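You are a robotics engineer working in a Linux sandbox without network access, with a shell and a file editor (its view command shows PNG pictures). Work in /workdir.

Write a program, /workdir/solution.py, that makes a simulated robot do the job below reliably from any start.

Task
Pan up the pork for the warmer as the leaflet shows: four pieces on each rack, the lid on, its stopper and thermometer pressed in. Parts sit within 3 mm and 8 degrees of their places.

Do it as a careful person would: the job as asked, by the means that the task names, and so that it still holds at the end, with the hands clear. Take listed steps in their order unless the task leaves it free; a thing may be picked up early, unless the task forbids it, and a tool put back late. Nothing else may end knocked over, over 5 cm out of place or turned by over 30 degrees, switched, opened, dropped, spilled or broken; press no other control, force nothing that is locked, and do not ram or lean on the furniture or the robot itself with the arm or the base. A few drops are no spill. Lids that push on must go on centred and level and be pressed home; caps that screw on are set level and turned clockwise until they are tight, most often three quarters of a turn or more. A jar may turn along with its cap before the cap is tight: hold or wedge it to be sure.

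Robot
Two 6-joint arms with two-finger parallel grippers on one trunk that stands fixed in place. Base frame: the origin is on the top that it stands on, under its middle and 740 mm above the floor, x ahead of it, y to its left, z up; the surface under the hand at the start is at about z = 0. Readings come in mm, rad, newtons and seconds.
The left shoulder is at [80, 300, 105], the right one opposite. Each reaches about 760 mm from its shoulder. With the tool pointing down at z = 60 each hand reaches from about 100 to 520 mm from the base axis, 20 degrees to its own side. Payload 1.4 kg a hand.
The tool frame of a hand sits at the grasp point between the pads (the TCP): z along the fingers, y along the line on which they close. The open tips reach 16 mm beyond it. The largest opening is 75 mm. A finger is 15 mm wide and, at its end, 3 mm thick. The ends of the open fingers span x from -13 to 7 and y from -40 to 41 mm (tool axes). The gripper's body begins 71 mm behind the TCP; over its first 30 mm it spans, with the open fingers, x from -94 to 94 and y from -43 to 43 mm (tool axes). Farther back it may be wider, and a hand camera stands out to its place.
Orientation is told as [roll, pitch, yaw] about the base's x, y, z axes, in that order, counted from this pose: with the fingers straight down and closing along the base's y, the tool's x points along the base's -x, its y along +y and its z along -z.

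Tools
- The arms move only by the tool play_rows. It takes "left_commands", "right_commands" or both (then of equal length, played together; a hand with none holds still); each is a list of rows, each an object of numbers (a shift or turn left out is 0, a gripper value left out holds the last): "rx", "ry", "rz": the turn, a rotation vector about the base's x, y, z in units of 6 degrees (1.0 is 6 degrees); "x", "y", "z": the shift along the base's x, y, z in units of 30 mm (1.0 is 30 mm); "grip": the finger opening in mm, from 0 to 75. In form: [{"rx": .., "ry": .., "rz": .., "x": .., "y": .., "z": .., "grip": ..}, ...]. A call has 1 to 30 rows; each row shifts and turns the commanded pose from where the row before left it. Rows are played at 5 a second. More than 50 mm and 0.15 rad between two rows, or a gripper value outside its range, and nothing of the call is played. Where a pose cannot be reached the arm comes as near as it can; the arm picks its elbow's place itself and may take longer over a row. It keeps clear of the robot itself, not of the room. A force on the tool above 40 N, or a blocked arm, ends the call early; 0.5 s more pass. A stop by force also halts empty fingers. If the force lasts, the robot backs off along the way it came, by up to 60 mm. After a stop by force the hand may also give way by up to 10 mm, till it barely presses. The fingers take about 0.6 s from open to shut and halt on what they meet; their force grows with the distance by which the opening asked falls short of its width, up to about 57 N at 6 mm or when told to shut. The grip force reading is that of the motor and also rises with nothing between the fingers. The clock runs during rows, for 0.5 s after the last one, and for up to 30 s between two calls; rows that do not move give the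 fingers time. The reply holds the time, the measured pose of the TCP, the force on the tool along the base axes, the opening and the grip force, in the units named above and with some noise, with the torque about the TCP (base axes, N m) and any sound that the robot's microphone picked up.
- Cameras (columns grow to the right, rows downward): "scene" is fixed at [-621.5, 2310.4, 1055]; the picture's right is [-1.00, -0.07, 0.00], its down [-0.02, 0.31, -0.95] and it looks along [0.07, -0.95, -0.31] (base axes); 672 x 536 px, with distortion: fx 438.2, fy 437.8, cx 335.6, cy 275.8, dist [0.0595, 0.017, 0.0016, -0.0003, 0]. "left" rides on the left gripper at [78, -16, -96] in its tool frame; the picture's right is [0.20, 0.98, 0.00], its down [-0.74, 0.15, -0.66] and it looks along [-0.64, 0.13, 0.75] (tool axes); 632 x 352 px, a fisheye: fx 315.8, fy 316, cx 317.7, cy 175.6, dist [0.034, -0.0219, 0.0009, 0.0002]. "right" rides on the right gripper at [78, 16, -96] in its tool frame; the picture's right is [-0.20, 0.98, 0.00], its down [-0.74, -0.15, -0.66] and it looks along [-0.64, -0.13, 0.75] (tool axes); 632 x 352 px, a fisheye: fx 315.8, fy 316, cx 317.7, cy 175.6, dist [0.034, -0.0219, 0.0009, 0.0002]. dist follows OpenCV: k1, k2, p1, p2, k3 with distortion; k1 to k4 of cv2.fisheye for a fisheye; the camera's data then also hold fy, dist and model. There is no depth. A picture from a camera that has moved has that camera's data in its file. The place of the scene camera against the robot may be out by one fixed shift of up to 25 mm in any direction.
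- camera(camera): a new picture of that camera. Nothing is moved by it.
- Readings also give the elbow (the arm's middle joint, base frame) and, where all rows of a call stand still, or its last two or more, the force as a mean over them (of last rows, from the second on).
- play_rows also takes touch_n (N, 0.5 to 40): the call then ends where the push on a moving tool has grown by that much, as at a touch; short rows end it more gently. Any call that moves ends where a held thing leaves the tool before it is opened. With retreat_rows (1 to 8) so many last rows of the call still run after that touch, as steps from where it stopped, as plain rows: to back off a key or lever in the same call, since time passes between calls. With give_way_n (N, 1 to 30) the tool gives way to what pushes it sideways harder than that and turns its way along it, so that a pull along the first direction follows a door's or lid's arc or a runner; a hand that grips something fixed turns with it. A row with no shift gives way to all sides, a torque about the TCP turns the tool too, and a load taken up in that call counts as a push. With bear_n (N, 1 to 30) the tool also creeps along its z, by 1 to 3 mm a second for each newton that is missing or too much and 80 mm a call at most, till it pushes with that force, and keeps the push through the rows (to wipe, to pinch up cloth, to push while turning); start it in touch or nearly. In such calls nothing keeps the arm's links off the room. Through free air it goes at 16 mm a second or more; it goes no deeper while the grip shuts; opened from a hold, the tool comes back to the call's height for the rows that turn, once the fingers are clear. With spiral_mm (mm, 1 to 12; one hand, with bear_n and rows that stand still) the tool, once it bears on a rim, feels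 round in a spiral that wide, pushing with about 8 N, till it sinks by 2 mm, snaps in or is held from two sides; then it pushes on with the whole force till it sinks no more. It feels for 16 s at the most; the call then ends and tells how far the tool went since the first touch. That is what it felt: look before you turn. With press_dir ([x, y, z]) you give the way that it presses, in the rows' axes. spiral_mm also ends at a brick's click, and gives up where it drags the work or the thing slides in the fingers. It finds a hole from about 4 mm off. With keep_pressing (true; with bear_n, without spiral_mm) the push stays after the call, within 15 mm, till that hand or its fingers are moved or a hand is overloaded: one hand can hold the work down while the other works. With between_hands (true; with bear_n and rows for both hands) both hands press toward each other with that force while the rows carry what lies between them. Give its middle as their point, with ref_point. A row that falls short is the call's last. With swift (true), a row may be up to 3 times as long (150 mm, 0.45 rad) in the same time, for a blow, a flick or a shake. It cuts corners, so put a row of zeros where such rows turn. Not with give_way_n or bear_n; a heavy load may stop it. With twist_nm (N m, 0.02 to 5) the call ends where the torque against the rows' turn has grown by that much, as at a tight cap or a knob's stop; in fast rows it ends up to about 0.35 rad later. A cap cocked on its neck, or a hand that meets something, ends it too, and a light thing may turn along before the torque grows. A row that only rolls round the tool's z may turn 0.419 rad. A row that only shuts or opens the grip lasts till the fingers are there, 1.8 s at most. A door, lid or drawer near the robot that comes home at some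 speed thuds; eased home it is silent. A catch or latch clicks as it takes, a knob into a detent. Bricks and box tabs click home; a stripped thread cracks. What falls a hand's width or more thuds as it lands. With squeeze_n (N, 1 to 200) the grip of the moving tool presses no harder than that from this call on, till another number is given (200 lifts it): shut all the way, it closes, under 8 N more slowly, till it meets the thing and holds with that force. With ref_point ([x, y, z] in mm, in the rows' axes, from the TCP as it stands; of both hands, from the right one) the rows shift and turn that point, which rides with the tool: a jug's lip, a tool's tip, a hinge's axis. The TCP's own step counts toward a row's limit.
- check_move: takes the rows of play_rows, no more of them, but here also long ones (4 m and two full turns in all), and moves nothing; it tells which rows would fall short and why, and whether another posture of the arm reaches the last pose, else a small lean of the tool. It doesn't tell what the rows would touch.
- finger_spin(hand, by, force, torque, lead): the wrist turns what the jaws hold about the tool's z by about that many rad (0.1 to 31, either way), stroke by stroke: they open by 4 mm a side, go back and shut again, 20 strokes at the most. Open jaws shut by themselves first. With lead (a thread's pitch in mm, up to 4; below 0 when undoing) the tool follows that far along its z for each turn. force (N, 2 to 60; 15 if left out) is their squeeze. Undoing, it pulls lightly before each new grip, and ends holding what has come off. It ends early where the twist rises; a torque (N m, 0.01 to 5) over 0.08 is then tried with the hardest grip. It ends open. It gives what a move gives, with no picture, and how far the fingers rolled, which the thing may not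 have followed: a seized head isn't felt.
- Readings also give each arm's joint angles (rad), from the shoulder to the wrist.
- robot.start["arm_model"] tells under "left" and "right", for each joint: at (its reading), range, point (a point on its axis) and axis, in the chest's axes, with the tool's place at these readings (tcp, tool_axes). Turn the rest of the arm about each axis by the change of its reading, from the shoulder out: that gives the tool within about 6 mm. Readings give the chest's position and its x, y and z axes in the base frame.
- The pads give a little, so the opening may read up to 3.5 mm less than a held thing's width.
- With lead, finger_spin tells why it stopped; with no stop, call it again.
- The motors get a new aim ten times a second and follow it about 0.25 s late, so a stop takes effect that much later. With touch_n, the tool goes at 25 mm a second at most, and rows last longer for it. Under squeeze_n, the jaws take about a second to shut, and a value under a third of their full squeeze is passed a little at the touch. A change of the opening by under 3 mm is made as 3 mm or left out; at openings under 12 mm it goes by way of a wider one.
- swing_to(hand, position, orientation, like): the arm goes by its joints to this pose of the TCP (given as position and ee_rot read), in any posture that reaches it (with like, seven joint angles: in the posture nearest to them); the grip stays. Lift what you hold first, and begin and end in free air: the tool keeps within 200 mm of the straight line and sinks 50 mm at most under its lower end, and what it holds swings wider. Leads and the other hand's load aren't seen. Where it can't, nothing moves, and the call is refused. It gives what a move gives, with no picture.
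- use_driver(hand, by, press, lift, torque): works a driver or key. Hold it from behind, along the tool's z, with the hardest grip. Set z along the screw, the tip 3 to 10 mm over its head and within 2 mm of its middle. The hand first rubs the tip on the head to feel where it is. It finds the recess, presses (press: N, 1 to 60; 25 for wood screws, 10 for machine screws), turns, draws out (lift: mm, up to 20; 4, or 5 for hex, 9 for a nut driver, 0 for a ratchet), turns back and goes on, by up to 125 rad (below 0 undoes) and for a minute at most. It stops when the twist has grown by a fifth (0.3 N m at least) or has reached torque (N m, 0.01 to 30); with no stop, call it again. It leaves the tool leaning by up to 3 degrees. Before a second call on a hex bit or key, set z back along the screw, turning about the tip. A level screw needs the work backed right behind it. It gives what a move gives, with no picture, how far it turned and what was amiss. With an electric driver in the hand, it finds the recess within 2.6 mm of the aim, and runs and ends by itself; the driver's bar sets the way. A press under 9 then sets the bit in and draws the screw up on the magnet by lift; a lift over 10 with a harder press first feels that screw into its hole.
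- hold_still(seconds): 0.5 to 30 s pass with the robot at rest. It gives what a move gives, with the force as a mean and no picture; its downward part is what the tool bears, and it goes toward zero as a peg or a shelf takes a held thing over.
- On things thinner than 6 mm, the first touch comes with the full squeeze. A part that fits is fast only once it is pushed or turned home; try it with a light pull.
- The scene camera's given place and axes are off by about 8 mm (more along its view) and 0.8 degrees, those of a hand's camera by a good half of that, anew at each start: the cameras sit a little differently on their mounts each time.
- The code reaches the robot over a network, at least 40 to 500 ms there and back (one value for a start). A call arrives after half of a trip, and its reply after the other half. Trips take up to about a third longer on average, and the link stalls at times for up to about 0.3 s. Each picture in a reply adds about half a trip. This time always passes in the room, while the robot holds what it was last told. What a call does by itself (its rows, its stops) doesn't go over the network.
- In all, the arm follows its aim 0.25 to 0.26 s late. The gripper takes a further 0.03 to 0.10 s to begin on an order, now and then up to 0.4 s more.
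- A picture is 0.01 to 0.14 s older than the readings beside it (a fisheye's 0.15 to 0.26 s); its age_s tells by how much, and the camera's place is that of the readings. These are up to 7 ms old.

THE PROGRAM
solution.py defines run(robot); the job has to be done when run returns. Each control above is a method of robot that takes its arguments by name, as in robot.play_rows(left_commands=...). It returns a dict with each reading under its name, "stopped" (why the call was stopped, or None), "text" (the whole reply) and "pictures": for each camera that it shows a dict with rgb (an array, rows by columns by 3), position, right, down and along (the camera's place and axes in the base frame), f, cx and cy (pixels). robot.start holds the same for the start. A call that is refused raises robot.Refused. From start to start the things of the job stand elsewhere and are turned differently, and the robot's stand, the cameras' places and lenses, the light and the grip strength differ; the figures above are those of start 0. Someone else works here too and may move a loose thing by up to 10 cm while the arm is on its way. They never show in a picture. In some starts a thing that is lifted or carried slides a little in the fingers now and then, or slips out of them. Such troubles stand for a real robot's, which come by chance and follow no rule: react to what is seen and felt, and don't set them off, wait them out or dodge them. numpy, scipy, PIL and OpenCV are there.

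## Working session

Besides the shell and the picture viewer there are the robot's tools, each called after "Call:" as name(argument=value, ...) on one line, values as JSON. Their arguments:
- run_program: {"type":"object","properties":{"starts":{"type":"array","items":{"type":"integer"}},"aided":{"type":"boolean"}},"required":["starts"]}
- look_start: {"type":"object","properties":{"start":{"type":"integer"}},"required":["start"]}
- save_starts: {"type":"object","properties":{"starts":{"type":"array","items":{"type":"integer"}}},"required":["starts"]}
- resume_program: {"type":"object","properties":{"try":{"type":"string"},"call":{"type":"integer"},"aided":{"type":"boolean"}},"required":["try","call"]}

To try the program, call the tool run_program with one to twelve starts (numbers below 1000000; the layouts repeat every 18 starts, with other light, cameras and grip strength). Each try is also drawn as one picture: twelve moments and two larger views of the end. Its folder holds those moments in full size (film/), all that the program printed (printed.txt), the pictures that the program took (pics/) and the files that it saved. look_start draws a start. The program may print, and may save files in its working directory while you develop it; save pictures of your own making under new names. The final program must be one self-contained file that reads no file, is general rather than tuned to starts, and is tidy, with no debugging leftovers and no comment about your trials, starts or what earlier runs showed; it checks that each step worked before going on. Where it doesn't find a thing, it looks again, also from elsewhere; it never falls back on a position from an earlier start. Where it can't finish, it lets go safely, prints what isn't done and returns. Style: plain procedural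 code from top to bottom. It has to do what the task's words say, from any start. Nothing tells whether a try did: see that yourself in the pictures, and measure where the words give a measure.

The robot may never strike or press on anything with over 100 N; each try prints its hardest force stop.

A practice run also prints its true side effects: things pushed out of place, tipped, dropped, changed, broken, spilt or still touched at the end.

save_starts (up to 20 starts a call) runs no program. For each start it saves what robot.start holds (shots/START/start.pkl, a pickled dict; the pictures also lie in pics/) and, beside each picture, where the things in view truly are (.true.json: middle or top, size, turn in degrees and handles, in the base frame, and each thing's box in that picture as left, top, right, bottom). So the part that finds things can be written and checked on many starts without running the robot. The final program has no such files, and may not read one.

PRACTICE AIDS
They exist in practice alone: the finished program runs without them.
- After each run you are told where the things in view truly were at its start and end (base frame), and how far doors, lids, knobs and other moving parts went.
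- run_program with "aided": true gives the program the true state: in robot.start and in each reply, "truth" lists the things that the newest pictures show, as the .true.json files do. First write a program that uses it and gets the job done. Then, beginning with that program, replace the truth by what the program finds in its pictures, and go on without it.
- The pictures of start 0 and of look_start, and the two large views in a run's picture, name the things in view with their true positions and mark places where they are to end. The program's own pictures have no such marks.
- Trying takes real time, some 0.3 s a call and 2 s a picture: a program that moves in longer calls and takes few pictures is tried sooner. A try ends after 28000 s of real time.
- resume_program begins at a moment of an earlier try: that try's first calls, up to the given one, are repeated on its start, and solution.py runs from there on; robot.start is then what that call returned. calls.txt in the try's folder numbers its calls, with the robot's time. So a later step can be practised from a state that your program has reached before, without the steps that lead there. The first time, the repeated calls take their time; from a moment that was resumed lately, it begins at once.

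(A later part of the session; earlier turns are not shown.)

```bash
cd /workdir; cat src/g_space.py src/h_move.py src/i_look.py
```

```text
# ------------------------------------------------------------------ free space

WALL_X = 768.0
FIXTURES = [(shift(), np.array([slab(55, 55, 55, 0, 110), slab(32, 32, 32, 0, 900)]))]
FIXTURES += [(mount(hand), np.array([slab(100, 36, 0, -105, -98), slab(40, 40, 40, -105, 35), slab(85, 85, 85, -30, 45)])) for hand in SIDE]
UPPER_ARM_BALLS = [(1, 0, 0, z, 36) for z in (60, 110, 160, 210)]
ARM_BALLS = ([(2, 0, 0, 0, 42)] + [(2, -60, 0, z, 34) for z in (45, 95, 145, 195, 245)]
             + [(3, 0, 0, 37, 36), (4, 0, 0, 0, 36), (5, 0, 0, 42, 32)])
LEVERS = np.array([400, 400, 350, 230, 190, 130])
MARGIN_ON_THE_WAY = 18.0


def hand_balls(arm, opening):
    """Balls that fill the gripper and its camera, as rows of link, x, y, z and radius."""
    balls = [(x, y, -86, 16) for x in (-9, -32, -55, -78) for y in (-27, 0, 27)] + [(25, 0, -105, 18), (55, 0, -112, 18)]
    balls += [(*carry(arm.camera, np.array([[x, y, -12]]))[0], 13) for x in (-9, 9) for y in (-9, 9)]
    for z in (14.5, 10, 5, 0, -6, -13, -21, -30, -40, -51, -63):
        back, radius = (np.interp(-z, (-16, 10.4, 53.3), values) for values in ((-5.5, -27, -64), (1.3, 3.8, 12.7)))
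        count = round((6.7 - back) / max(2 * radius, 5) + 0.5)
        balls += [(x, side * (opening / 2 + radius), z, radius) for side in (1, -1)
                  for x in np.linspace(back + radius, 6.7 - radius, count)]
    return np.insert(balls, 0, 6, axis=1)


def hull(kind):
    """Points on the edges of a thing's slabs."""
    spacing = np.clip(kind.slabs[:, 3:5].max() / 6, 8, 18)
    return np.vstack([strip(loop(half_x + corner, half_y + corner, corner, z + side * half_z, x, y), spacing)[:, :3]
                      for x, y, z, half_x, half_y, half_z, corner, _ in kind.slabs for side in (-1, 1)])


def placed_balls(frames, balls):
    balls = np.array(balls, float)
    frames = frames[..., balls[:, 0].astype(int), :3, :]
    return np.einsum("...ij,...j->...i", frames[..., :3], balls[:, 1:4]) + frames[..., 3], balls[:, 4]


def obstacles(world, skip=None):
    return FIXTURES + solids(thing for thing in world.things if thing is not skip) + world.unexplored


def other_arm(world, arm):
    return world.arms["left" if arm.hand == "right" else "right"]


def as_solid(arm):
    balls = UPPER_ARM_BALLS + ARM_BALLS + [(6, x, 0, z, 48) for x, z in ((-55, -75), (0, -75), (65, -100), (-10, -20))]
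    centres, radii = placed_balls(true_links(arm, arm.joints), balls)
    return shift(), np.array([slab(r, r, r, z - r, z + r, x, y) for (x, y, z), r in zip(centres, radii)])


def clearance(arm, joints, around, opening, load=None):
    """The gap that the arm, and the points of a load in its tool frame, leave at each of these postures."""
    balls = [ARM_BALLS, hand_balls(arm, opening)]
    if load is not None:
        balls.append(np.c_[np.full(len(load), 6), load, np.zeros(len(load))])
    gaps = []
    for batch in np.array_split(joints, len(joints) // 100 + 1):
        frames = true_links(arm, batch)
        centres, radii = placed_balls(frames, np.vstack(balls))
        gap = np.minimum(distance_to(around, centres, 62), np.minimum(centres[..., 2], WALL_X - centres[..., 0]))
        own, own_radii = placed_balls(frames, UPPER_ARM_BALLS)
        hand = slice(len(ARM_BALLS), None)
        gap[:, hand] = np.minimum(gap[:, hand], (length(centres[:, hand, None] - own[:, None]) - own_radii).min(-1))
        gaps.append((gap - radii).min(-1))
    return np.concatenate(gaps)


def like_failures(arm, tools):
    """How much these poses of the tool resemble those in which something went wrong."""
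    return sum(np.exp(-np.sum(((tools - failed)[..., :3, :] / [0.4, 0.4, 0.4, 100]) ** 2, (-2, -1))) for failed in arm.failures)


def load_of(arm):
    return carry(arm.held.grip, hull(arm.held.kind)) if arm.held else None


def route(world, arm, goal, opening):
    """Postures from the present one to goal whose straight connections are free and keep a load level."""
    around = obstacles(world, arm.held) + [as_solid(other_arm(world, arm))]
    ends, load, opening = np.array([arm.joints, goal]), load_of(arm), max(opening, arm.opening)
    end_gaps = clearance(arm, ends, around, opening, load) - 1.5

    def tilts(joints):
        return np.arccos(np.clip((links(arm.hand, joints)[:, 6] @ arm.held.grip)[:, 2, 2], -1, 1))

    def free(joints):
        needed = np.minimum((end_gaps + 0.08 * length((joints[:, None] - ends) * LEVERS)).min(1), MARGIN_ON_THE_WAY)
        level = tilts(joints) < tilts(ends).max() + leeway * arm.held.kind.sway if arm.held else True
        return level & (clearance(arm, joints, around, opening, load) > needed)

    def connected(first, second):
        return free(np.linspace(first, second, int(length((second - first) * LEVERS) / 12) + 2)).all()

    for leeway in (1, 1, 2, 3):
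        if connected(*ends):
            return ends
        shares = np.clip(world.random.uniform(-0.3, 1.3, (400, 1)), 0, 1)
        strays = world.random.normal((0, -0.2, -0.1, 0, 0, 0), 0.35, (400, 6)) * world.random.uniform(0.2, 1.3, (400, 1))
        vias = ends[0] + shares * (ends[1] - ends[0]) + strays
        vias = vias[joint_room(vias) > 0.08]
        nodes = np.vstack([ends, vias[free(vias)][:90]])
        costs, checked = length((nodes[:, None] - nodes) * LEVERS) + 80, set()
        while len(checked) < 300:
            totals, previous = dijkstra(costs, indices=1, return_predecessors=True)
            if np.isinf(totals[0]):
                break
            path = [0]
            while path[-1] != 1:
                path.append(previous[path[-1]])
            for edge in set(zip(path, path[1:])) - checked:
                checked.add(edge)
                if not connected(*nodes[list(edge)]):
                    costs[edge] = costs[edge[::-1]] = np.inf
                    break
            else:
                return nodes[path]
    raise Setback("no free way for the " + arm.hand + " arm")


# ------------------------------------------------------------------ moves

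ROW_KEYS, ROW_UNIT = ("x", "y", "z", "rx", "ry", "rz"), np.array([30, 30, 30, 6 * DEG, 6 * DEG, 6 * DEG])
PARKED = np.array([-1.3, -0.3, 1.5, 1.4, 1.57, 0.0])
STIFFNESS = np.array([80, 80, 80, 10, 10, 10])


def play(world, arm, steps, opening=None, **options):
    """Play shifts and turns of the tool and give what the robot has to tell; any stop is a setback."""
    grip, text = {} if opening is None else {"grip": float(opening)}, ""
    rows = [dict(zip(ROW_KEYS, (step / ROW_UNIT).tolist()), **grip) for step in steps]
    for first in range(0, len(rows), 30):
        reply = note(world, world.robot.play_rows(**{arm.hand + "_commands": rows[first:first + 30]}, **options))
        text += reply["text"]
        if reply["stopped"]:
            raise Setback(f"the {arm.hand} arm was stopped: {reply['stopped']}")
        if any(float(gap) > 6 for gap in re.findall(r"short by ([\d.]+) mm", text)):
            raise Setback(f"the {arm.hand} arm fell short of its goal")
    return text


def weight(arm):
    return 9.81 * arm.held.kind.mass if arm.held else 0.0


def braced(arm, joints, push=0.0):
    """The angles to command so that the soft joints stay at these under the load and a push straight down."""
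    frames = true_links(arm, joints)
    per_newton = (weight_torques(arm.hand, frames, 1 / 9.81) - weight_torques(arm.hand, frames)) / STIFFNESS
    return joints + np.multiply(push - weight(arm), per_newton)


def steps_through(arm, postures):
    tools = links(arm.hand, postures)[:, 6]
    return [difference(after, before) for before, after in zip(tools, tools[1:])]


def eased(rows):
    """Shares of a way at the ends of at least this many rows, of which the first and the last are short."""
    sizes = np.r_[0, 0.5, np.ones(max(int(np.ceil(rows)) - 1, 0)), 0.5]
    return np.cumsum(sizes) / sizes.sum()


def travel(world, arm, goal, opening=None):
    """Go to a posture by a free way."""
    if joint_room(goal) < 0:
        raise Setback(f"out of the {arm.hand} arm's reach")
    postures = braced(arm, route(world, arm, goal, opening or 0))
    pace, steps = (32, 0.1) if arm.held else (46, 0.14), []
    for start, end in zip(postures, postures[1:]):
        shares = np.linspace(0, 1, 40)
        bits = np.reshape(steps_through(arm, start + np.outer(shares, end - start)), (-1, 2, 3))
        rows = np.r_[0, np.cumsum((length(bits) / pace).max(1))]
        steps += steps_through(arm, start + np.outer(np.interp(eased(rows[-1]) * rows[-1], rows, shares), end - start))
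    play(world, arm, steps + [np.zeros(6)], opening)


def step_to(arm, tool):
    """The shift and turn to command so that the tool truly gets to this pose."""
    joints = joints_for(arm, tool) - arm.slack
    if joint_room(joints) < -0.03:
        raise Setback(f"out of the {arm.hand} arm's reach")
    return steps_through(arm, braced(arm, np.array([arm.joints, joints])))[0]


def slide(world, arm, tool, pace=15.0, **options):
    """Move the tool straight to a pose, by pace mm a row."""
    step = step_to(arm, tool)
    shares = np.diff(eased(max(length(step[:3]) / pace, length(step[3:]) / 0.06)))
    play(world, arm, np.r_[shares, 0][:, None] * step, **options)


def settle(world, arm, tool, within=0.6):
    """Take out what friction and sag have left of a move; false, and eased off again, if something is in the way."""
    lag = np.zeros(6)
    for allowed in within * np.linspace(1, 2.6, 10):
        if length(step_to(arm, tool) * [1, 1, 0.5, 40, 40, 40]) < allowed:
            break
        slide(world, arm, tool)
        lag += step_to(arm, tool)
        if length(lag[:3]) > 11:
            play(world, arm, [-lag / 3] * 3)
            return False
    return True


def grip(world, arm, opening, squeeze=200):
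    play(world, arm, [np.zeros(6)], opening, squeeze_n=squeeze)


def take_weight(world, arm):
    """Brace the arm for the thing that it has just gripped, without moving the tool."""
    play(world, arm, steps_through(arm, braced(arm, arm.joints, np.linspace(weight(arm), 0, 3)[:, None])) + [np.zeros(6)])


def press(world, arm, most):
    """Push straight down, harder and harder, and ease off again; true if something snapped home."""
    postures, snapped, done = braced(arm, arm.joints, np.arange(0, most + 1, 2)[:, None]), False, 0
    while not snapped and done + 1 < len(postures):
        snapped = "snap" in play(world, arm, steps_through(arm, postures[done:done + 3]) + [np.zeros(6)])
        done += 2
    play(world, arm, steps_through(arm, postures[done::-2]) + [np.zeros(6)])
    return snapped


def make_room(world, arm):
    """Get the other arm out of this one's way."""
    other = other_arm(world, arm)
    if length((other.joints - PARKED) * LEVERS) > 40:
        travel(world, other, PARKED)


# ------------------------------------------------------------------ looking

SURVEY = [((-1.4, -0.2, 1.4, 1.4, 1.2, 1.9), 75), ((-1.3, 0.5, 0.7, 1.4, 0.8, 1.9), 75),
          ((-0.5, -0.4, 1.8, 1.4, 0.7, 1.9), 75), ((-0.7, 0.0, 1.4, 1.3, 0.6, 1.9), 0),
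          ((0.3, 0.4, 0.8, 1.4, 1.1, 1.9), 0), ((0.3, 0.1, 1.3, 1.2, 0.7, 1.9), 0),
          ((0.3, -0.3, 1.75, 1.4, 1.57, 0.0), 75), ((1.2, -0.6, 2.0, 1.4, 2.6, -1.9), 0),
          ((0.2, -0.2, 1.7, 1.4, 2.5, -1.9), 0), ((-0.6, -0.1, 1.5, 1.4, 2.2, -1.5), 75)]
WANDER = np.array([0.25, 0.25, 0.05, 0.02 * DEG, 0.02 * DEG, 0.1 * DEG])
PLAY_IN_THE_FINGERS = np.array([1.2, 0.4, 1.2, 1 * DEG, 2.5 * DEG, 1.5 * DEG])


def missing(world):
    return [thing for thing in world.things if thing.pose is None]


def note_table(world):
    """The table reaches at least as far to the sides as the things on it."""
    sides = np.concatenate([carry(thing.pose, hull(thing.kind))[:, 1] for thing in world.things if thing.pose is not None])
    world.table = np.array([(0, sides.min()), (WALL_X - 20, sides.max())])


def tour(world, stray=0.0):
    """Pictures of the whole table from both hands."""
    views = []
    for arm in (world.arms["right"], world.arms["left"]):
        make_room(world, arm)
        for posture, opening in SURVEY:
            travel(world, arm, posture + stray * world.random.uniform(-1, 1, 6), opening)
            views.append(take_view(world, arm))
            if opening:
                find_camera_mount(arm, views[-1])
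    return views


def find_missing(world, views):
    """Search pictures for the things that have no pose; the large ones first, for the others may stand on them."""
    for small in (False, True):
        things = [thing for thing in missing(world) if (thing.kind.name in SMALL) == small]
        if things:
            identify(world, views, things, sight_table(world, views, things))


def survey(world):
    """Find all things and the errors of the arms."""
    for kind in WANTED:
        add_thing(world, kind)
    world.unexplored = [(shift(), np.array([slab(350, 900, 0, 0, 100, 480)]))]
    views = tour(world)
    landmarks = [thing for thing in world.things if thing.kind in (PAN, GRATE, LOW_RACK, TALL_RACK)]
    candidates = sight_table(world, views, landmarks)
    calibrate(world, landmarks, candidates)
    identify(world, views, landmarks, candidates)
    find_missing(world, views)
    if missing(world):
        find_missing(world, tour(world, 0.1))
    world.unexplored = []
    note_table(world)


def follow(world, view, thing):
    """Search a picture for a thing that is no longer where it was; what it carries goes along."""
    memory, before = remember(world), thing.pose
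    floor = before[2, 3] if thing.place else 0.0
    for sighting in sightings(world, view, [thing], before[:3, 3], 140, floor):
        if adopt(world, thing, sighting):
            if thing.kind.period == np.pi:
                thing.pose = headed_like(thing.pose, before)
            for rider in riders(world, thing):
                forget(world, rider, thing.pose @ inverse(before) @ rider.pose, NEAR / 2)
            return True
        recall(world, memory)
    return False


def skin_in_sight(world, view, thing):
    """The points of a piece's skin that a picture shows squarely, and which of them look like meat."""
    samples = carry_edges(thing.pose, thing.kind.skin)
    samples = samples[np.sum(unit(view.camera[:3, 3] - samples[:, :3]) * samples[:, 9:12], 1) > 0.4]
    points = samples[in_sight(view, samples, blinds(world, thing)[0]), :3]
    if len(points) < 0.25 * len(samples):
        return points[:0], np.zeros(0, bool)
    return points, sample(view.images[MEAT], project(carry(inverse(view.camera), points))) > 0.5


def mottle_at(view, points):
    """The pattern of meat at points in the tool frame, scaled so that equal patterns have the product 1."""
    values = sample(view.images[MOTTLE], project(carry(inverse(view.arm.camera), points)))
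    return unit(values - values.mean(-1, keepdims=True))


def note_mottle(world, arm, thing):
    """Note how the piece that has just been taken looks; false if there is no meat between the fingers."""
    view = take_view(world, arm)
    points, is_meat = skin_in_sight(world, view, thing)
    thing.marks = carry(inverse(tool_pose(arm)), points[is_meat])
    thing.mottle = mottle_at(view, thing.marks) if is_meat.any() else None
    return is_meat.sum() > 0.5 * len(points)


def track_grip(view, thing):
    """See by its mottle how a held piece has slid and turned between the fingers."""
    best = np.zeros(3)
    for size, counts in ((1, (9, 9, 21)), (0.3, (7, 7, 11)), (0.08, (5, 5, 7))):
        tries = best + size * np.array(list(product(*(np.linspace(-1, 1, count) for count in counts))))
        moves = turn(1, tries[:, 2] * 40 * DEG)
        moves[:, [0, 2], 3] = 12 * tries[:, :2]
        matches = mottle_at(view, carry(moves, thing.marks)) @ thing.mottle
        index = np.argmax(matches - 0.12 * length(tries) ** 2)
        best = tries[index]
    thing.match = matches[index]
    if matches[index] > 0.45:
        thing.grip = moves[index] @ thing.first_grip
        thing.pose = tool_pose(view.arm) @ thing.grip
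    return matches[index] > 0.45


def refit_grip(world, view, thing):
    """See how the held thing sits in the fingers; if it is not as it was taken, it has slid."""
    tool = view.camera @ inverse(view.arm.camera)
    expected = tool @ thing.first_grip
    lever = np.kron(np.eye(2), tool[:3, :3])
    lever[:3, 3:] = np.cross(tool[:3, :3].T, expected[:3, 3] - carry(tool, 8 * UP[None])).T
    noise = fit_noise(thing.kind, expected[:3, 3] - view.camera[:3, 3])
    for slid, looseness in enumerate((1, np.array([6, 1, 6, 2, 4, 2]))):
        spread = lever @ np.diag((looseness * PLAY_IN_THE_FINGERS) ** 2) @ lever.T
        found = fit(view, thing.kind, expected, spread + noise, blinds(world, thing))
        if found.score > thing.kind.needed and found.surprise < 16:
            if slid or is_exact(thing.kind):
                thing.pose = nudge(expected, spread @ np.linalg.solve(spread + noise, found.step))
                thing.grip = inverse(tool) @ thing.pose
            if slid:
                thing.first_grip = thing.grip
            return True
    return False


def verify(world, view, thing):
    """Whether a picture shows a thing where it is expected, and whether it shows clearly that it has gone."""
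    if thing.kind is PORK:
        _, is_meat = skin_in_sight(world, view, thing)
        return is_meat.sum() > 0.6 * len(is_meat), is_meat.sum() < 0.4 * len(is_meat)
    found = (observe if is_exact(thing.kind) else examine)(world, view, thing)
    return found.good, found.share > 0.6 and found.score < 0.4 * thing.kind.needed


def look(world, arm, wanted=None):
    """Take a picture and bring all that it shows up to date; what has clearly gone, or is wanted, is searched for."""
    view, lost = take_view(world, arm), []
    for thing in sorted(world.things, key=lambda thing: (thing.kind.roughness, thing.kind is PAN)):
        thing.seen = False
        if thing is arm.held:
            thing.seen = track_grip(view, thing) if thing.kind is PORK else refit_grip(world, view, thing)
        elif thing.pose is not None and not thing.covered and length(thing.pose[:3, 3] - view.camera[:3, 3]) < 480:
            loosen(world, thing, WANDER)
            thing.seen, gone = verify(world, view, thing)
            if (gone and not thing.place) or (thing is wanted and not thing.seen and thing.kind is not PORK):
                lost.append(thing)
    for thing in lost:
        thing.seen = follow(world, view, thing)
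        thing.checked = False
    return view


def viewpoint(world, points, distance, directions, stray, used):
    """An empty hand and a posture from which it sees some points, from near one of the directions but a new one."""
    centre, offers = points.mean(0), []
    screens = solids(thing for thing in world.things if thing.kind.opaque)
    for arm in [arm for arm in world.arms.values() if not arm.held]:
        wished = unit(world.random.choice(directions, 8000))
        away = unit(world.random.normal(wished, (stray, stray, 0)))
        cameras = np.tile(np.eye(4), (len(away), 1, 1))
        cameras[:, :3, :3] = Rotation.random(len(away), world.random).as_matrix()
        cameras[:, :3, 3] = centre + away * distance * world.random.uniform(0.9, 1.25, (len(away), 1))
        joints = joints_for(arm, cameras @ inverse(arm.camera))
        good = np.flatnonzero((joint_room(joints) > 0.08) & (np.sum(cameras[:, :3, 2] * away, 1) < -0.6))
        hidden = 1 - in_picture(Record(camera=cameras[good], free=free_pixels(arm)), points).mean(1)
        sight_lines = centre + away[good, None] * np.linspace(60, distance, 12)[:, None]
        costs = 5000 * hidden + length((joints[good] - arm.joints) * LEVERS) + 500 * length(away - wished)[good] ** 2
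        costs += sum(800 * np.exp(-(length(away[good] - side) / 0.4) ** 2) for side in used)
        costs += 2000 * (distance_to(screens, sight_lines, 5).min(1) < 5)
        costs += 500 * like_failures(arm, cameras[good] @ inverse(arm.camera))
        free = clearance(arm, joints[good], obstacles(world), arm.opening) > MARGIN_ON_THE_WAY
        offers += [(cost, arm, joints[index], away[index]) for cost, index in zip(costs[free], good[free])]
    if not offers and stray < 0.5:
        return viewpoint(world, points, distance, directions, stray + 0.2, used)
    if not offers:
        raise Setback("no place to look from")
    _, arm, posture, side = min(offers, key=lambda offer: offer[0])
    used.append(side)
    return arm, posture


def surroundings(thing, margin):
    """A grid of points at half a thing's height that reaches beyond it by a margin."""
    half = (np.abs(thing.kind.slabs[:, :2]) + thing.kind.slabs[:, 3:5] + thing.kind.slabs[:, 6:7]).max(0) + margin
    grid = np.array(list(product(np.linspace(-1, 1, 9) * half[0], np.linspace(-1, 1, 5) * half[1], [0])))
    return carry(thing.pose, grid + middle(thing.kind, shift()))


def look_at(world, thing, points, distance, directions=(UP,), stray=0.02, used=None):
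    """Go and look at a thing from where these points are in view."""
    arm, posture = viewpoint(world, points, distance, directions, stray, [] if used is None else used)
    make_room(world, arm)
    travel(world, arm, posture)
    return look(world, arm, thing)


def inspect(world, thing):
    """Measure a thing from straight above; if it isn't there, look from several sides and at last on the whole table."""
    near, before, used = 190 if thing.kind.name in SMALL else 280, thing.pose, []
    for margin, distance, stray in ((10, near, 0.02), (30, 240, 0.4), (80, 320, 0.4), (80, 320, 0.4), (80, 320, 0.4)):
        view = look_at(world, thing, surroundings(thing, margin), distance, stray=stray, used=used)
        if thing.kind is PORK:
            found = examine(world, view, thing)
            thing.seen = (found.good and found.surprise < 10) or follow(world, view, thing) or thing.seen
        if thing.seen:
            break
    else:
        thing.pose = thing.place = None
        return find_missing(world, tour(world, 0.1))
    if thing.kind is PORK and len(used) == 1:
        measure_pork(world, view, thing)
    if thing.kind.twins and not riders(world, thing):
        aim(world, view)
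        thing.pose = thing.pose @ best_twin(view, thing.kind, thing.pose, blinds(world, thing))[0]
    if thing.kind is LID and thing.place:
        points = np.vstack([surroundings(thing, 10), surroundings(thing.place.parent, 20)])
        corners = np.array(list(product((-0.5, 0.5), (-0.5, 0.5), [0.75]))) @ thing.pose[:3, :3].T
        look_at(world, thing, points, 360, corners, 0.1)
    thing.checked = len(used) == 1 or length((thing.pose - before)[:3, 3]) < 5
```

```bash
cd /workdir; cat src/j_plan.py src/k_handle.py src/l_job.py
```

```text
# ------------------------------------------------------------------ grasps and plans

BACKED_OFF = shift(15, 0, -65)
FIRST_LIFT, MOST_SAG = 45.0, 41.0
PARKED_ARM = np.array([slab(125, 125, 125, 0, 350)])


def grasp_family(points, tip_depth, opening, pitches, tilts=(0, 1, 1), yaw=0.0):
    """Grasps round each (x, z, cost) point of a thing, which the finger tips pass by tip_depth.

    The hand pitches about the line on which it closes and tilts across it; both are given in
    degrees as the largest angle, the step, and the angle that counts as one unit of cost.
    """
    poses, costs = [], []
    for (x, z, cost), pitch, tilt in product(points, *(np.arange(-most, most + 1, step) for most, step, _ in (pitches, tilts))):
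        beyond = np.clip((tip_depth - 6 * abs(np.sin(pitch * DEG))) / np.cos(pitch * DEG), 3.5, 14)
        poses.append(shift(x, 0, z) @ turn(2, yaw) @ turn(0, tilt * DEG) @ turn(1, pitch * DEG) @ FINGERS_DOWN @ shift(z=beyond - 16))
        costs.append(cost + (pitch / pitches[2]) ** 2 + abs(tilt) / tilts[2])
    return Record(poses=np.array(poses), costs=np.array(costs), opening=opening)


def set_handling(kind, *families, width, squeeze=200, sway=12 * DEG, engages=8, press=0):
    """How a kind is held, the usual grasps first; sway is the tilt that it bears on the way."""
    vars(kind).update(families=families, width=width, squeeze=squeeze, sway=sway, engages=engages, press=press)


set_handling(PORK, grasp_family([(0, 20, 0)], 10.5, 56, (50, 10, 40), (10, 10, 8)),
             grasp_family([(0, 20, 4), (0, 26, 4.5), (0, 30, 6), (-15, 26, 6), (15, 26, 6)], 10.5, 50, (45, 15, 40), (30, 10, 12)),
             width=42, squeeze=25, sway=np.pi)
set_handling(LOW_RACK, grasp_family([(0, LOW_DECK + 22, 0)], 12, 36, (48, 8, 40), yaw=np.pi / 2), width=4)
set_handling(TALL_RACK, grasp_family([(0, TALL_DECK + 22, 0)], 12, 36, (48, 8, 40), yaw=np.pi / 2), width=4)
set_handling(LID, grasp_family([(0, HANDLE_Z, 0)], 14, 44, (49, 7, 50), (49, 7, 60)), width=12, engages=14)
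set_handling(STOPPER, grasp_family([(0, 21, 0)], 7, 31, (56, 4, 30)), width=16, sway=np.pi, engages=12, press=32)
set_handling(THERMOMETER, grasp_family([(0, 32, 0)], 5, 58, (56, 4, 40)), width=42, sway=np.pi, engages=25, press=32)


def pose_of(place):
    return place.parent.pose @ place.offset if place.parent else place.offset


def symmetries(kind):
    return turn(2, np.arange(0, 2 * np.pi, kind.period or np.pi / 18))


def stroke_costs(arm, tools, strokes, around, opening, wanted):
    """What tight joints and tight gaps make straight strokes of the tool cost; infinite where they can't be made."""
    costs = np.full(wanted.shape, np.inf)
    samples = np.repeat(tools[wanted][:, None], 4, axis=1)
    samples[..., :3, 3] += np.linspace(0, 1, 4)[:, None] * np.broadcast_to(strokes, wanted.shape + (3,))[wanted][:, None]
    joints = joints_for(arm, samples)
    room, gap = joint_room(joints).min(1), np.zeros(len(joints))
    gap[room > 0.05] = clearance(arm, joints[room > 0.05].reshape(-1, 6), around, opening).reshape(-1, 4).min(1)
    costs[wanted] = np.where(gap > 0.5, 4 * np.maximum(0.25 - room, 0) + 0.15 * np.maximum(7 - gap, 0), np.inf)
    return costs


def force_costs(arm, tools, push):
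    """What a push, or a pull if negative, costs: the more the wrist yields the more, and much if it can't be commanded."""
    joints = np.nan_to_num(joints_for(arm, tools))
    aims = braced(arm, joints, push + weight(arm))
    here, there = (links(arm.hand, angles)[..., 6, :3, 3] for angles in (joints, aims))
    possible = (joint_room(aims) > 0) & (distance_to(FIXTURES, there, 60) > 50) & (there[..., 2] - here[..., 2] < MOST_SAG)
    return 3 * length(aims - joints) + 8 * ~possible


def access(world, arm, thing, pose, family, rise=None):
    """Per grasp, the best way to have a hand at a thing with this pose and to get both away from there.

    With a rise the thing must go straight up by so much; without, it may also come toward the arm.
    """
    kind, around = thing.kind, obstacles(world, thing) + [(mount(other_arm(world, arm).hand), PARKED_ARM)]
    turns, grasps = symmetries(kind), family.poses
    tools = pose @ turns[:, None] @ grasps
    balls = hand_balls(arm, family.opening)
    fits = (distance_to([(shift(), kind.slabs)], carry(grasps, balls[:, 1:4]), 20) > balls[:, 4]).all(1)
    costs = stroke_costs(arm, tools, tools[..., :3, :3] @ BACKED_OFF[:3, 3], around, family.opening, np.tile(fits, (len(turns), 1)))
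    costs += 2 * like_failures(arm, tools) + force_costs(arm, tools, kind.press if rise and kind.press else -9.81 * kind.mass)
    lifts, lift_costs = np.zeros(costs.shape + (3,)), np.full(costs.shape, np.inf)
    inward, points = unit((mount(arm.hand) - pose)[:3, 3] * [1, 1, 0]), carry(pose, hull(kind))
    for slant in (0,) if rise else (0, 0.4, 0.9):
        lift = (rise or FIRST_LIFT) * (UP + slant * inward)
        if slant == 0 or distance_to(around, points + np.linspace(0.3, 1, 4)[:, None, None] * lift, 4).min() > 3:
            wanted = np.isfinite(costs) & np.isinf(lift_costs)
            lifts[wanted] = lift
            lift_costs[wanted] = stroke_costs(arm, tools, lift, around, kind.width, wanted)[wanted] + slant
    best = (costs + lift_costs).argmin(0), np.arange(len(grasps))
    return Record(family=family, costs=(costs + lift_costs)[best], turns=turns[best[0]], lifts=lifts[best],
                  joints=np.nan_to_num(solve_joints(arm.hand, tools[best])))


def transfer(arm, thing, place, taking, giving):
    family = taking.family
    costs = family.costs + taking.costs + giving.costs + np.sum((giving.joints - taking.joints)[:, 3:] ** 2, 1) / 12
    best = costs.argmin()
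    return Record(arm=arm, thing=thing, place=place, cost=costs[best], lift=taking.lifts[best], opening=family.opening,
                  grasp=taking.turns[best] @ family.poses[best])


def cheapest(plans):
    return min(plans, key=lambda plan: plan.cost)


def free_spots(world, thing):
    """Places on the grate or the table where a thing would lie free, those between the arms first."""
    grate = next(other for other in world.things if other.kind is GRATE)
    around, points = obstacles(world, thing), hull(thing.kind)
    draws = world.random.uniform((90, -300, 0), (560, 620, np.pi), (3000, 3))
    for x, y, yaw in draws[np.argsort(np.hypot(draws[:, 0] - 280, draws[:, 1]) * world.random.uniform(1, 3, len(draws)))]:
        pose = shift(x, y) @ turn(2, yaw)
        footprint = carry(pose, points)
        on_grate = thing.kind is PORK and np.all(np.abs(carry(inverse(grate.pose), footprint)[:, :2]) < (146, 128))
        on_table = np.all((footprint[:, :2] > world.table[0]) & (footprint[:, :2] < world.table[1]))
        others = [solid for solid in around if not (on_grate and solid[1] is GRATE.slabs)]
        pose[2, 3] = GRATE_TOP if on_grate else 0
        if on_table and distance_to(others, carry(pose, points), 16).min() > 15:
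            yield Record(kind=thing.kind, parent=None, offset=pose, rise=None)


def relays(world, thing, places, family):
    """Plans that bring a thing to a free spot from which an arm can take it on to one of the places."""
    arms, usual, plans = list(world.arms.values()), thing.kind.families[0], []
    taking = {arm: access(world, arm, thing, thing.pose, family) for arm in arms}
    takers = [arm for arm in arms if np.isfinite(taking[arm].costs).any()]
    giving = {(arm, place): access(world, arm, thing, pose_of(place), usual, place.rise) for arm in arms for place in places}
    for spot in islice(free_spots(world, thing), 100 if takers else 0):
        there = {arm: access(world, arm, thing, spot.offset, usual) for arm in arms}
        onward = cheapest(transfer(arm, thing, place, there[arm], giving[arm, place]) for arm in arms for place in places)
        if np.isfinite(onward.cost):
            plan = cheapest(transfer(arm, thing, spot, taking[arm], there[arm] if family is usual
                                     else access(world, arm, thing, spot.offset, family)) for arm in takers)
            plan.cost = 2.5 + plan.cost / 3 + onward.cost + (0.5 if spot.offset[2, 3] == 0 else 0)
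            plans += [plan] * int(np.isfinite(plan.cost))
        if len(plans) == 10:
            break
    return plans


def choose_transfer(world, things, places):
    """The best way to get one of these things to one of these places, or to a spot on the way there."""
    kind, arms = things[0].kind, list(world.arms.values())
    for family in kind.families:
        taking = {(arm, thing): access(world, arm, thing, thing.pose, family) for arm in arms for thing in things}
        giving = {(arm, place): access(world, arm, things[0], pose_of(place), family, place.rise) for arm in arms for place in places}
        best = cheapest(transfer(arm, thing, place, taking[arm, thing], giving[arm, place])
                        for arm in arms for thing in things for place in places)
        if best.cost > 3.5:
            easiest = min(things, key=lambda thing: min((family.costs + taking[arm, thing].costs).min() for arm in arms))
            best = cheapest([best] + relays(world, easiest, places, family))
        if np.isfinite(best.cost):
            return best
    raise Setback(f"no arm can bring the {kind.name} to its place")


# ------------------------------------------------------------------ taking and setting down

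SET_DOWN = np.array([2.5, 2.5, 2.0, 1.5 * DEG, 1.5 * DEG, 3 * DEG])


def goal_of(thing, place):
    """Of the poses that are right at a place, the one that heads most nearly as the thing does."""
    goals = pose_of(place) @ symmetries(thing.kind)
    return goals[np.argmax(goals[:, :3, 0] @ thing.pose[:3, 0])]


def misfit(thing):
    """How far a thing is from its place: sideways, in height and in angle."""
    step = difference(thing.pose, goal_of(thing, thing.place))
    return np.array([length(step[:2]), abs(step[2]), length(step[3:5] if thing.kind.period == 0 else step[3:])])


def grasp(world, plan):
    """Close the fingers on a thing and take up its weight; false if it was not where the plan had it."""
    arm, thing, planned = plan.arm, plan.thing, plan.thing.pose
    kind = thing.kind
    make_room(world, arm)
    travel(world, arm, joints_for(arm, planned @ plan.grasp @ BACKED_OFF), plan.opening)
    loosen(world, thing, WANDER * 2)
    look(world, arm, thing)
    if not thing.seen:
        raise Setback(f"the {kind.name} is not seen before the hand")
    change = difference(thing.pose @ plan.grasp, planned @ plan.grasp)
    if not thing.checked or length(change[:3]) > 9 or length(change[3:]) > 10 * DEG:
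        return False
    slide(world, arm, thing.pose @ plan.grasp @ shift(0, 0, -30))
    slide(world, arm, thing.pose @ plan.grasp, 8, touch_n=20)
    if is_exact(kind):
        look(world, arm)
    if not thing.checked or not settle(world, arm, thing.pose @ plan.grasp, 1.2):
        raise Setback(f"the fingers did not get round the {kind.name}")
    grip(world, arm, 0, kind.squeeze)
    if not -5 < arm.opening - kind.width < 6:
        raise Setback(f"the fingers closed to {arm.opening:.0f} mm on the {kind.name}")
    miss = difference(inverse(tool_pose(arm)) @ thing.pose @ plan.grasp, np.eye(4))
    thing.grip = thing.first_grip = nudge(np.eye(4), miss * [1, 0, 1, 0, 1, 0]) @ inverse(plan.grasp)
    move(world, thing, tool_pose(arm) @ thing.grip)
    if kind is PORK and not note_mottle(world, arm, thing):
        raise Setback("the pork is not seen between the fingers")
    arm.held, thing.place = thing, None
    take_weight(world, arm)
    return True


def bring(world, arm, place, opening):
    """Carry the held thing to above a place, and on if the place is seen to have moved."""
    thing = arm.held
    for _ in range(3):
        expected = pose_of(place)
        way = access(world, arm, thing, expected, Record(poses=inverse(thing.grip)[None], opening=opening), place.rise)
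        if np.isinf(way.costs[0]):
            raise Setback(f"the {thing.kind.name} can't be set down as it is held")
        travel(world, arm, joints_for(arm, shift(*way.lifts[0]) @ expected @ way.turns[0] @ inverse(thing.grip)))
        look(world, arm, place.parent if place.parent and place.parent.kind in (PAN, LID) else None)
        if length(pose_of(place)[:3, 3] - expected[:3, 3]) < 10:
            return settle(world, arm, shift(*way.lifts[0]) @ goal_of(thing, place) @ inverse(thing.grip), 2.5)
    raise Setback(f"the place of the {thing.kind.name} keeps moving")


def lower(world, arm, place):
    """Lower the held thing onto a place, or press it in."""
    thing, kind = arm.held, arm.held.kind

    def tool_at(height):
        return shift(z=height) @ goal_of(thing, place) @ inverse(thing.grip)

    slide(world, arm, tool_at(kind.engages), 10, touch_n=20)
    look(world, arm)
    if not settle(world, arm, tool_at(kind.engages)):
        raise Setback(f"the {kind.name} meets something above its place")
    slide(world, arm, tool_at(1), 5)
    if not (kind.press and place.parent):
        settle(world, arm, tool_at(1))
    elif thing.pose[2, 3] - pose_of(place)[2, 3] > 14:
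        raise Setback(f"the {kind.name} missed its hole")
    elif not press(world, arm, kind.press):
        raise Setback(f"the {kind.name} did not snap in")


def back_off(world, arm):
    """Draw the hand back from its work, as far as the arm can."""
    tool = tool_pose(arm)
    with suppress(Setback):
        slide(world, arm, tool @ shift(0, 0, -25), 10)
        slide(world, arm, tool @ BACKED_OFF)


def release(world, arm, place, opening):
    """Let go of the held thing at a place, draw back and look at it."""
    thing, arm.held = arm.held, None
    forget(world, thing, shift(*thing.pose[:2, 3], pose_of(place)[2, 3]) @ turn(2, heading(thing.pose)), SET_DOWN)
    thing.place = place if place.parent else None
    grip(world, arm, opening)
    back_off(world, arm)
    look(world, arm, thing)


def still_holds(world, arm):
    note(world, world.robot.hold_still(seconds=0.5))
    return arm.held and -5 < arm.opening - arm.held.kind.width < 6


def set_down(world, plan, close_by):
    """Put the held thing at its place or, if that fails, at some free spot."""
    arm, thing = plan.arm, plan.thing
    for place in chain([plan.place] * 3, islice(free_spots(world, thing), 30)):
        before = tool_pose(arm)
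        try:
            if not close_by:
                bring(world, arm, place, plan.opening)
            lower(world, arm, place)
        except Setback as setback:
            print("setback:", setback)
            close_by = False
            if not still_holds(world, arm):
                raise
            if length((tool_pose(arm) - before)[:3, 3]) > 3:
                arm.failures.append(tool_pose(arm))
                with suppress(Setback):
                    slide(world, arm, shift(z=30) @ tool_pose(arm))
        else:
            return release(world, arm, place, plan.opening)
    raise Setback(f"no spot for the {thing.kind.name}")


def carry_out(world, plan):
    """Take a thing to a place; one that is nearly there is only lifted a little."""
    arm, thing = plan.arm, plan.thing
    close_by = thing.place is plan.place and np.all(misfit(thing) < (10, 8, 12 * DEG))
    if grasp(world, plan):
        thing.corrections += close_by
        if not close_by:
            slide(world, arm, shift(*plan.lift) @ tool_pose(arm), 12)
        set_down(world, plan, close_by)
        if not thing.seen:
            inspect(world, thing)


def touch_down(world, arm):
    """Lower the hand until what it holds rests on something."""
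    with suppress(Setback):
        while settle(world, arm, shift(z=-12) @ tool_pose(arm), 4):
            pass


def recover(world, plan):
    """Let go after a setback, draw the hand back and find the thing again."""
    arm, thing = plan.arm, plan.thing
    arm.failures.append(tool_pose(arm))
    if arm.held:
        if still_holds(world, arm):
            touch_down(world, arm)
        arm.held = None
        forget(world, thing, shift(*thing.pose[:2, 3]) @ turn(2, heading(thing.pose)), NEAR)
    if thing.pose is not None:
        with suppress(Setback):
            grip(world, arm, plan.opening)
        if distance_to(obstacles(world), tool_pose(arm)[None, :3, 3], 30)[0] < 30:
            back_off(world, arm)
        loosen(world, thing, SET_DOWN)
        inspect(world, thing)


# ------------------------------------------------------------------ the job

LID_SEAT = 55.0
SLOTS = (-104.7, -40.0, 40.0, 104.7)
GOOD_ENOUGH = np.array([2.0, 3.0, 5 * DEG])


def steps_of_the_leaflet(world):
    """The places to fill, step by step."""
    pan, low_rack, tall_rack, lid = (next(thing for thing in world.things if thing.kind is kind)
                                     for kind in (PAN, LOW_RACK, TALL_RACK, LID))

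    def place(kind, parent, offset, rise):
        return Record(kind=kind, parent=parent, offset=offset, rise=rise)

    def slots(rack, deck, rise):
        return [place(PORK, rack, shift(x, 0, deck + 1.2) @ turn(2, np.pi / 2), rise) for x in SLOTS]

    return [[place(LOW_RACK, pan, shift(z=PAN_FLOOR), 78)], slots(low_rack, LOW_DECK, 65),
            [place(TALL_RACK, pan, shift(z=PAN_FLOOR), 78)], slots(tall_rack, TALL_DECK, 52),
            [place(LID, pan, shift(z=LID_SEAT), 50)],
            [place(STOPPER, lid, shift(-GROMMET_X, 0, GROMMET_Z - 7.9), 30)],
            [place(THERMOMETER, lid, shift(GROMMET_X, 0, GROMMET_Z - 21.5), 40)]]


def is_off(thing):
    """Whether a placed thing should be moved again; what has snapped in is not pulled out."""
    limits = GOOD_ENOUGH * (3 if thing.corrections > 2 else 1)
    return thing.checked and not thing.kind.press and np.any(misfit(thing) > limits)


def fill(world, places):
    """Put a thing at each place, inspect them all and correct those that are off."""
    kind, parent = places[0].kind, places[0].parent
    for _ in range(12 + 8 * len(places)):
        placed = [thing for thing in world.things if thing.place in places]
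        loose = [thing for thing in world.things if thing.kind is kind and not thing.place and thing.pose is not None]
        empty = [place for place in places if place not in [thing.place for thing in placed]]
        off, unchecked = [thing for thing in placed if is_off(thing)], [thing for thing in placed if not thing.checked]
        plan = None
        try:
            if parent.pose is None or (empty and not loose):
                find_missing(world, tour(world, 0.1))
            elif off or empty:
                things, targets = (off[:1], [off[0].place]) if off else (loose, empty)
                plan = choose_transfer(world, [thing for thing in things if thing.checked] or things, targets)
                if plan.thing.checked:
                    carry_out(world, plan)
                else:
                    inspect(world, plan.thing)
            elif unchecked:
                inspect(world, unchecked[0])
            else:
                return True
        except Setback as setback:
            print("setback:", setback)
            if plan:
                with suppress(Setback):
                    recover(world, plan)
    return False


def assemble(world):
    """Follow the leaflet; gives the steps that are not done."""
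    steps = steps_of_the_leaflet(world)
    for number, places in enumerate(steps):
        if not fill(world, places):
            return steps[number:]
        if places[0].kind in (TALL_RACK, LID):
            for thing in world.things:
                thing.covered = thing.place is not None and thing.place not in places
    lid_place = steps[-1][0].parent.place
    steps[-1][0].parent.checked = False
    return [] if fill(world, [lid_place]) else [[lid_place]]


def run(robot):
    world = new_world(robot)
    survey(world)
    for places in assemble(world):
        print(f"not done: {places[0].kind.name} on the {places[0].parent.kind.name}")
    for arm in world.arms.values():
        with suppress(Setback):
            make_room(world, arm)
```

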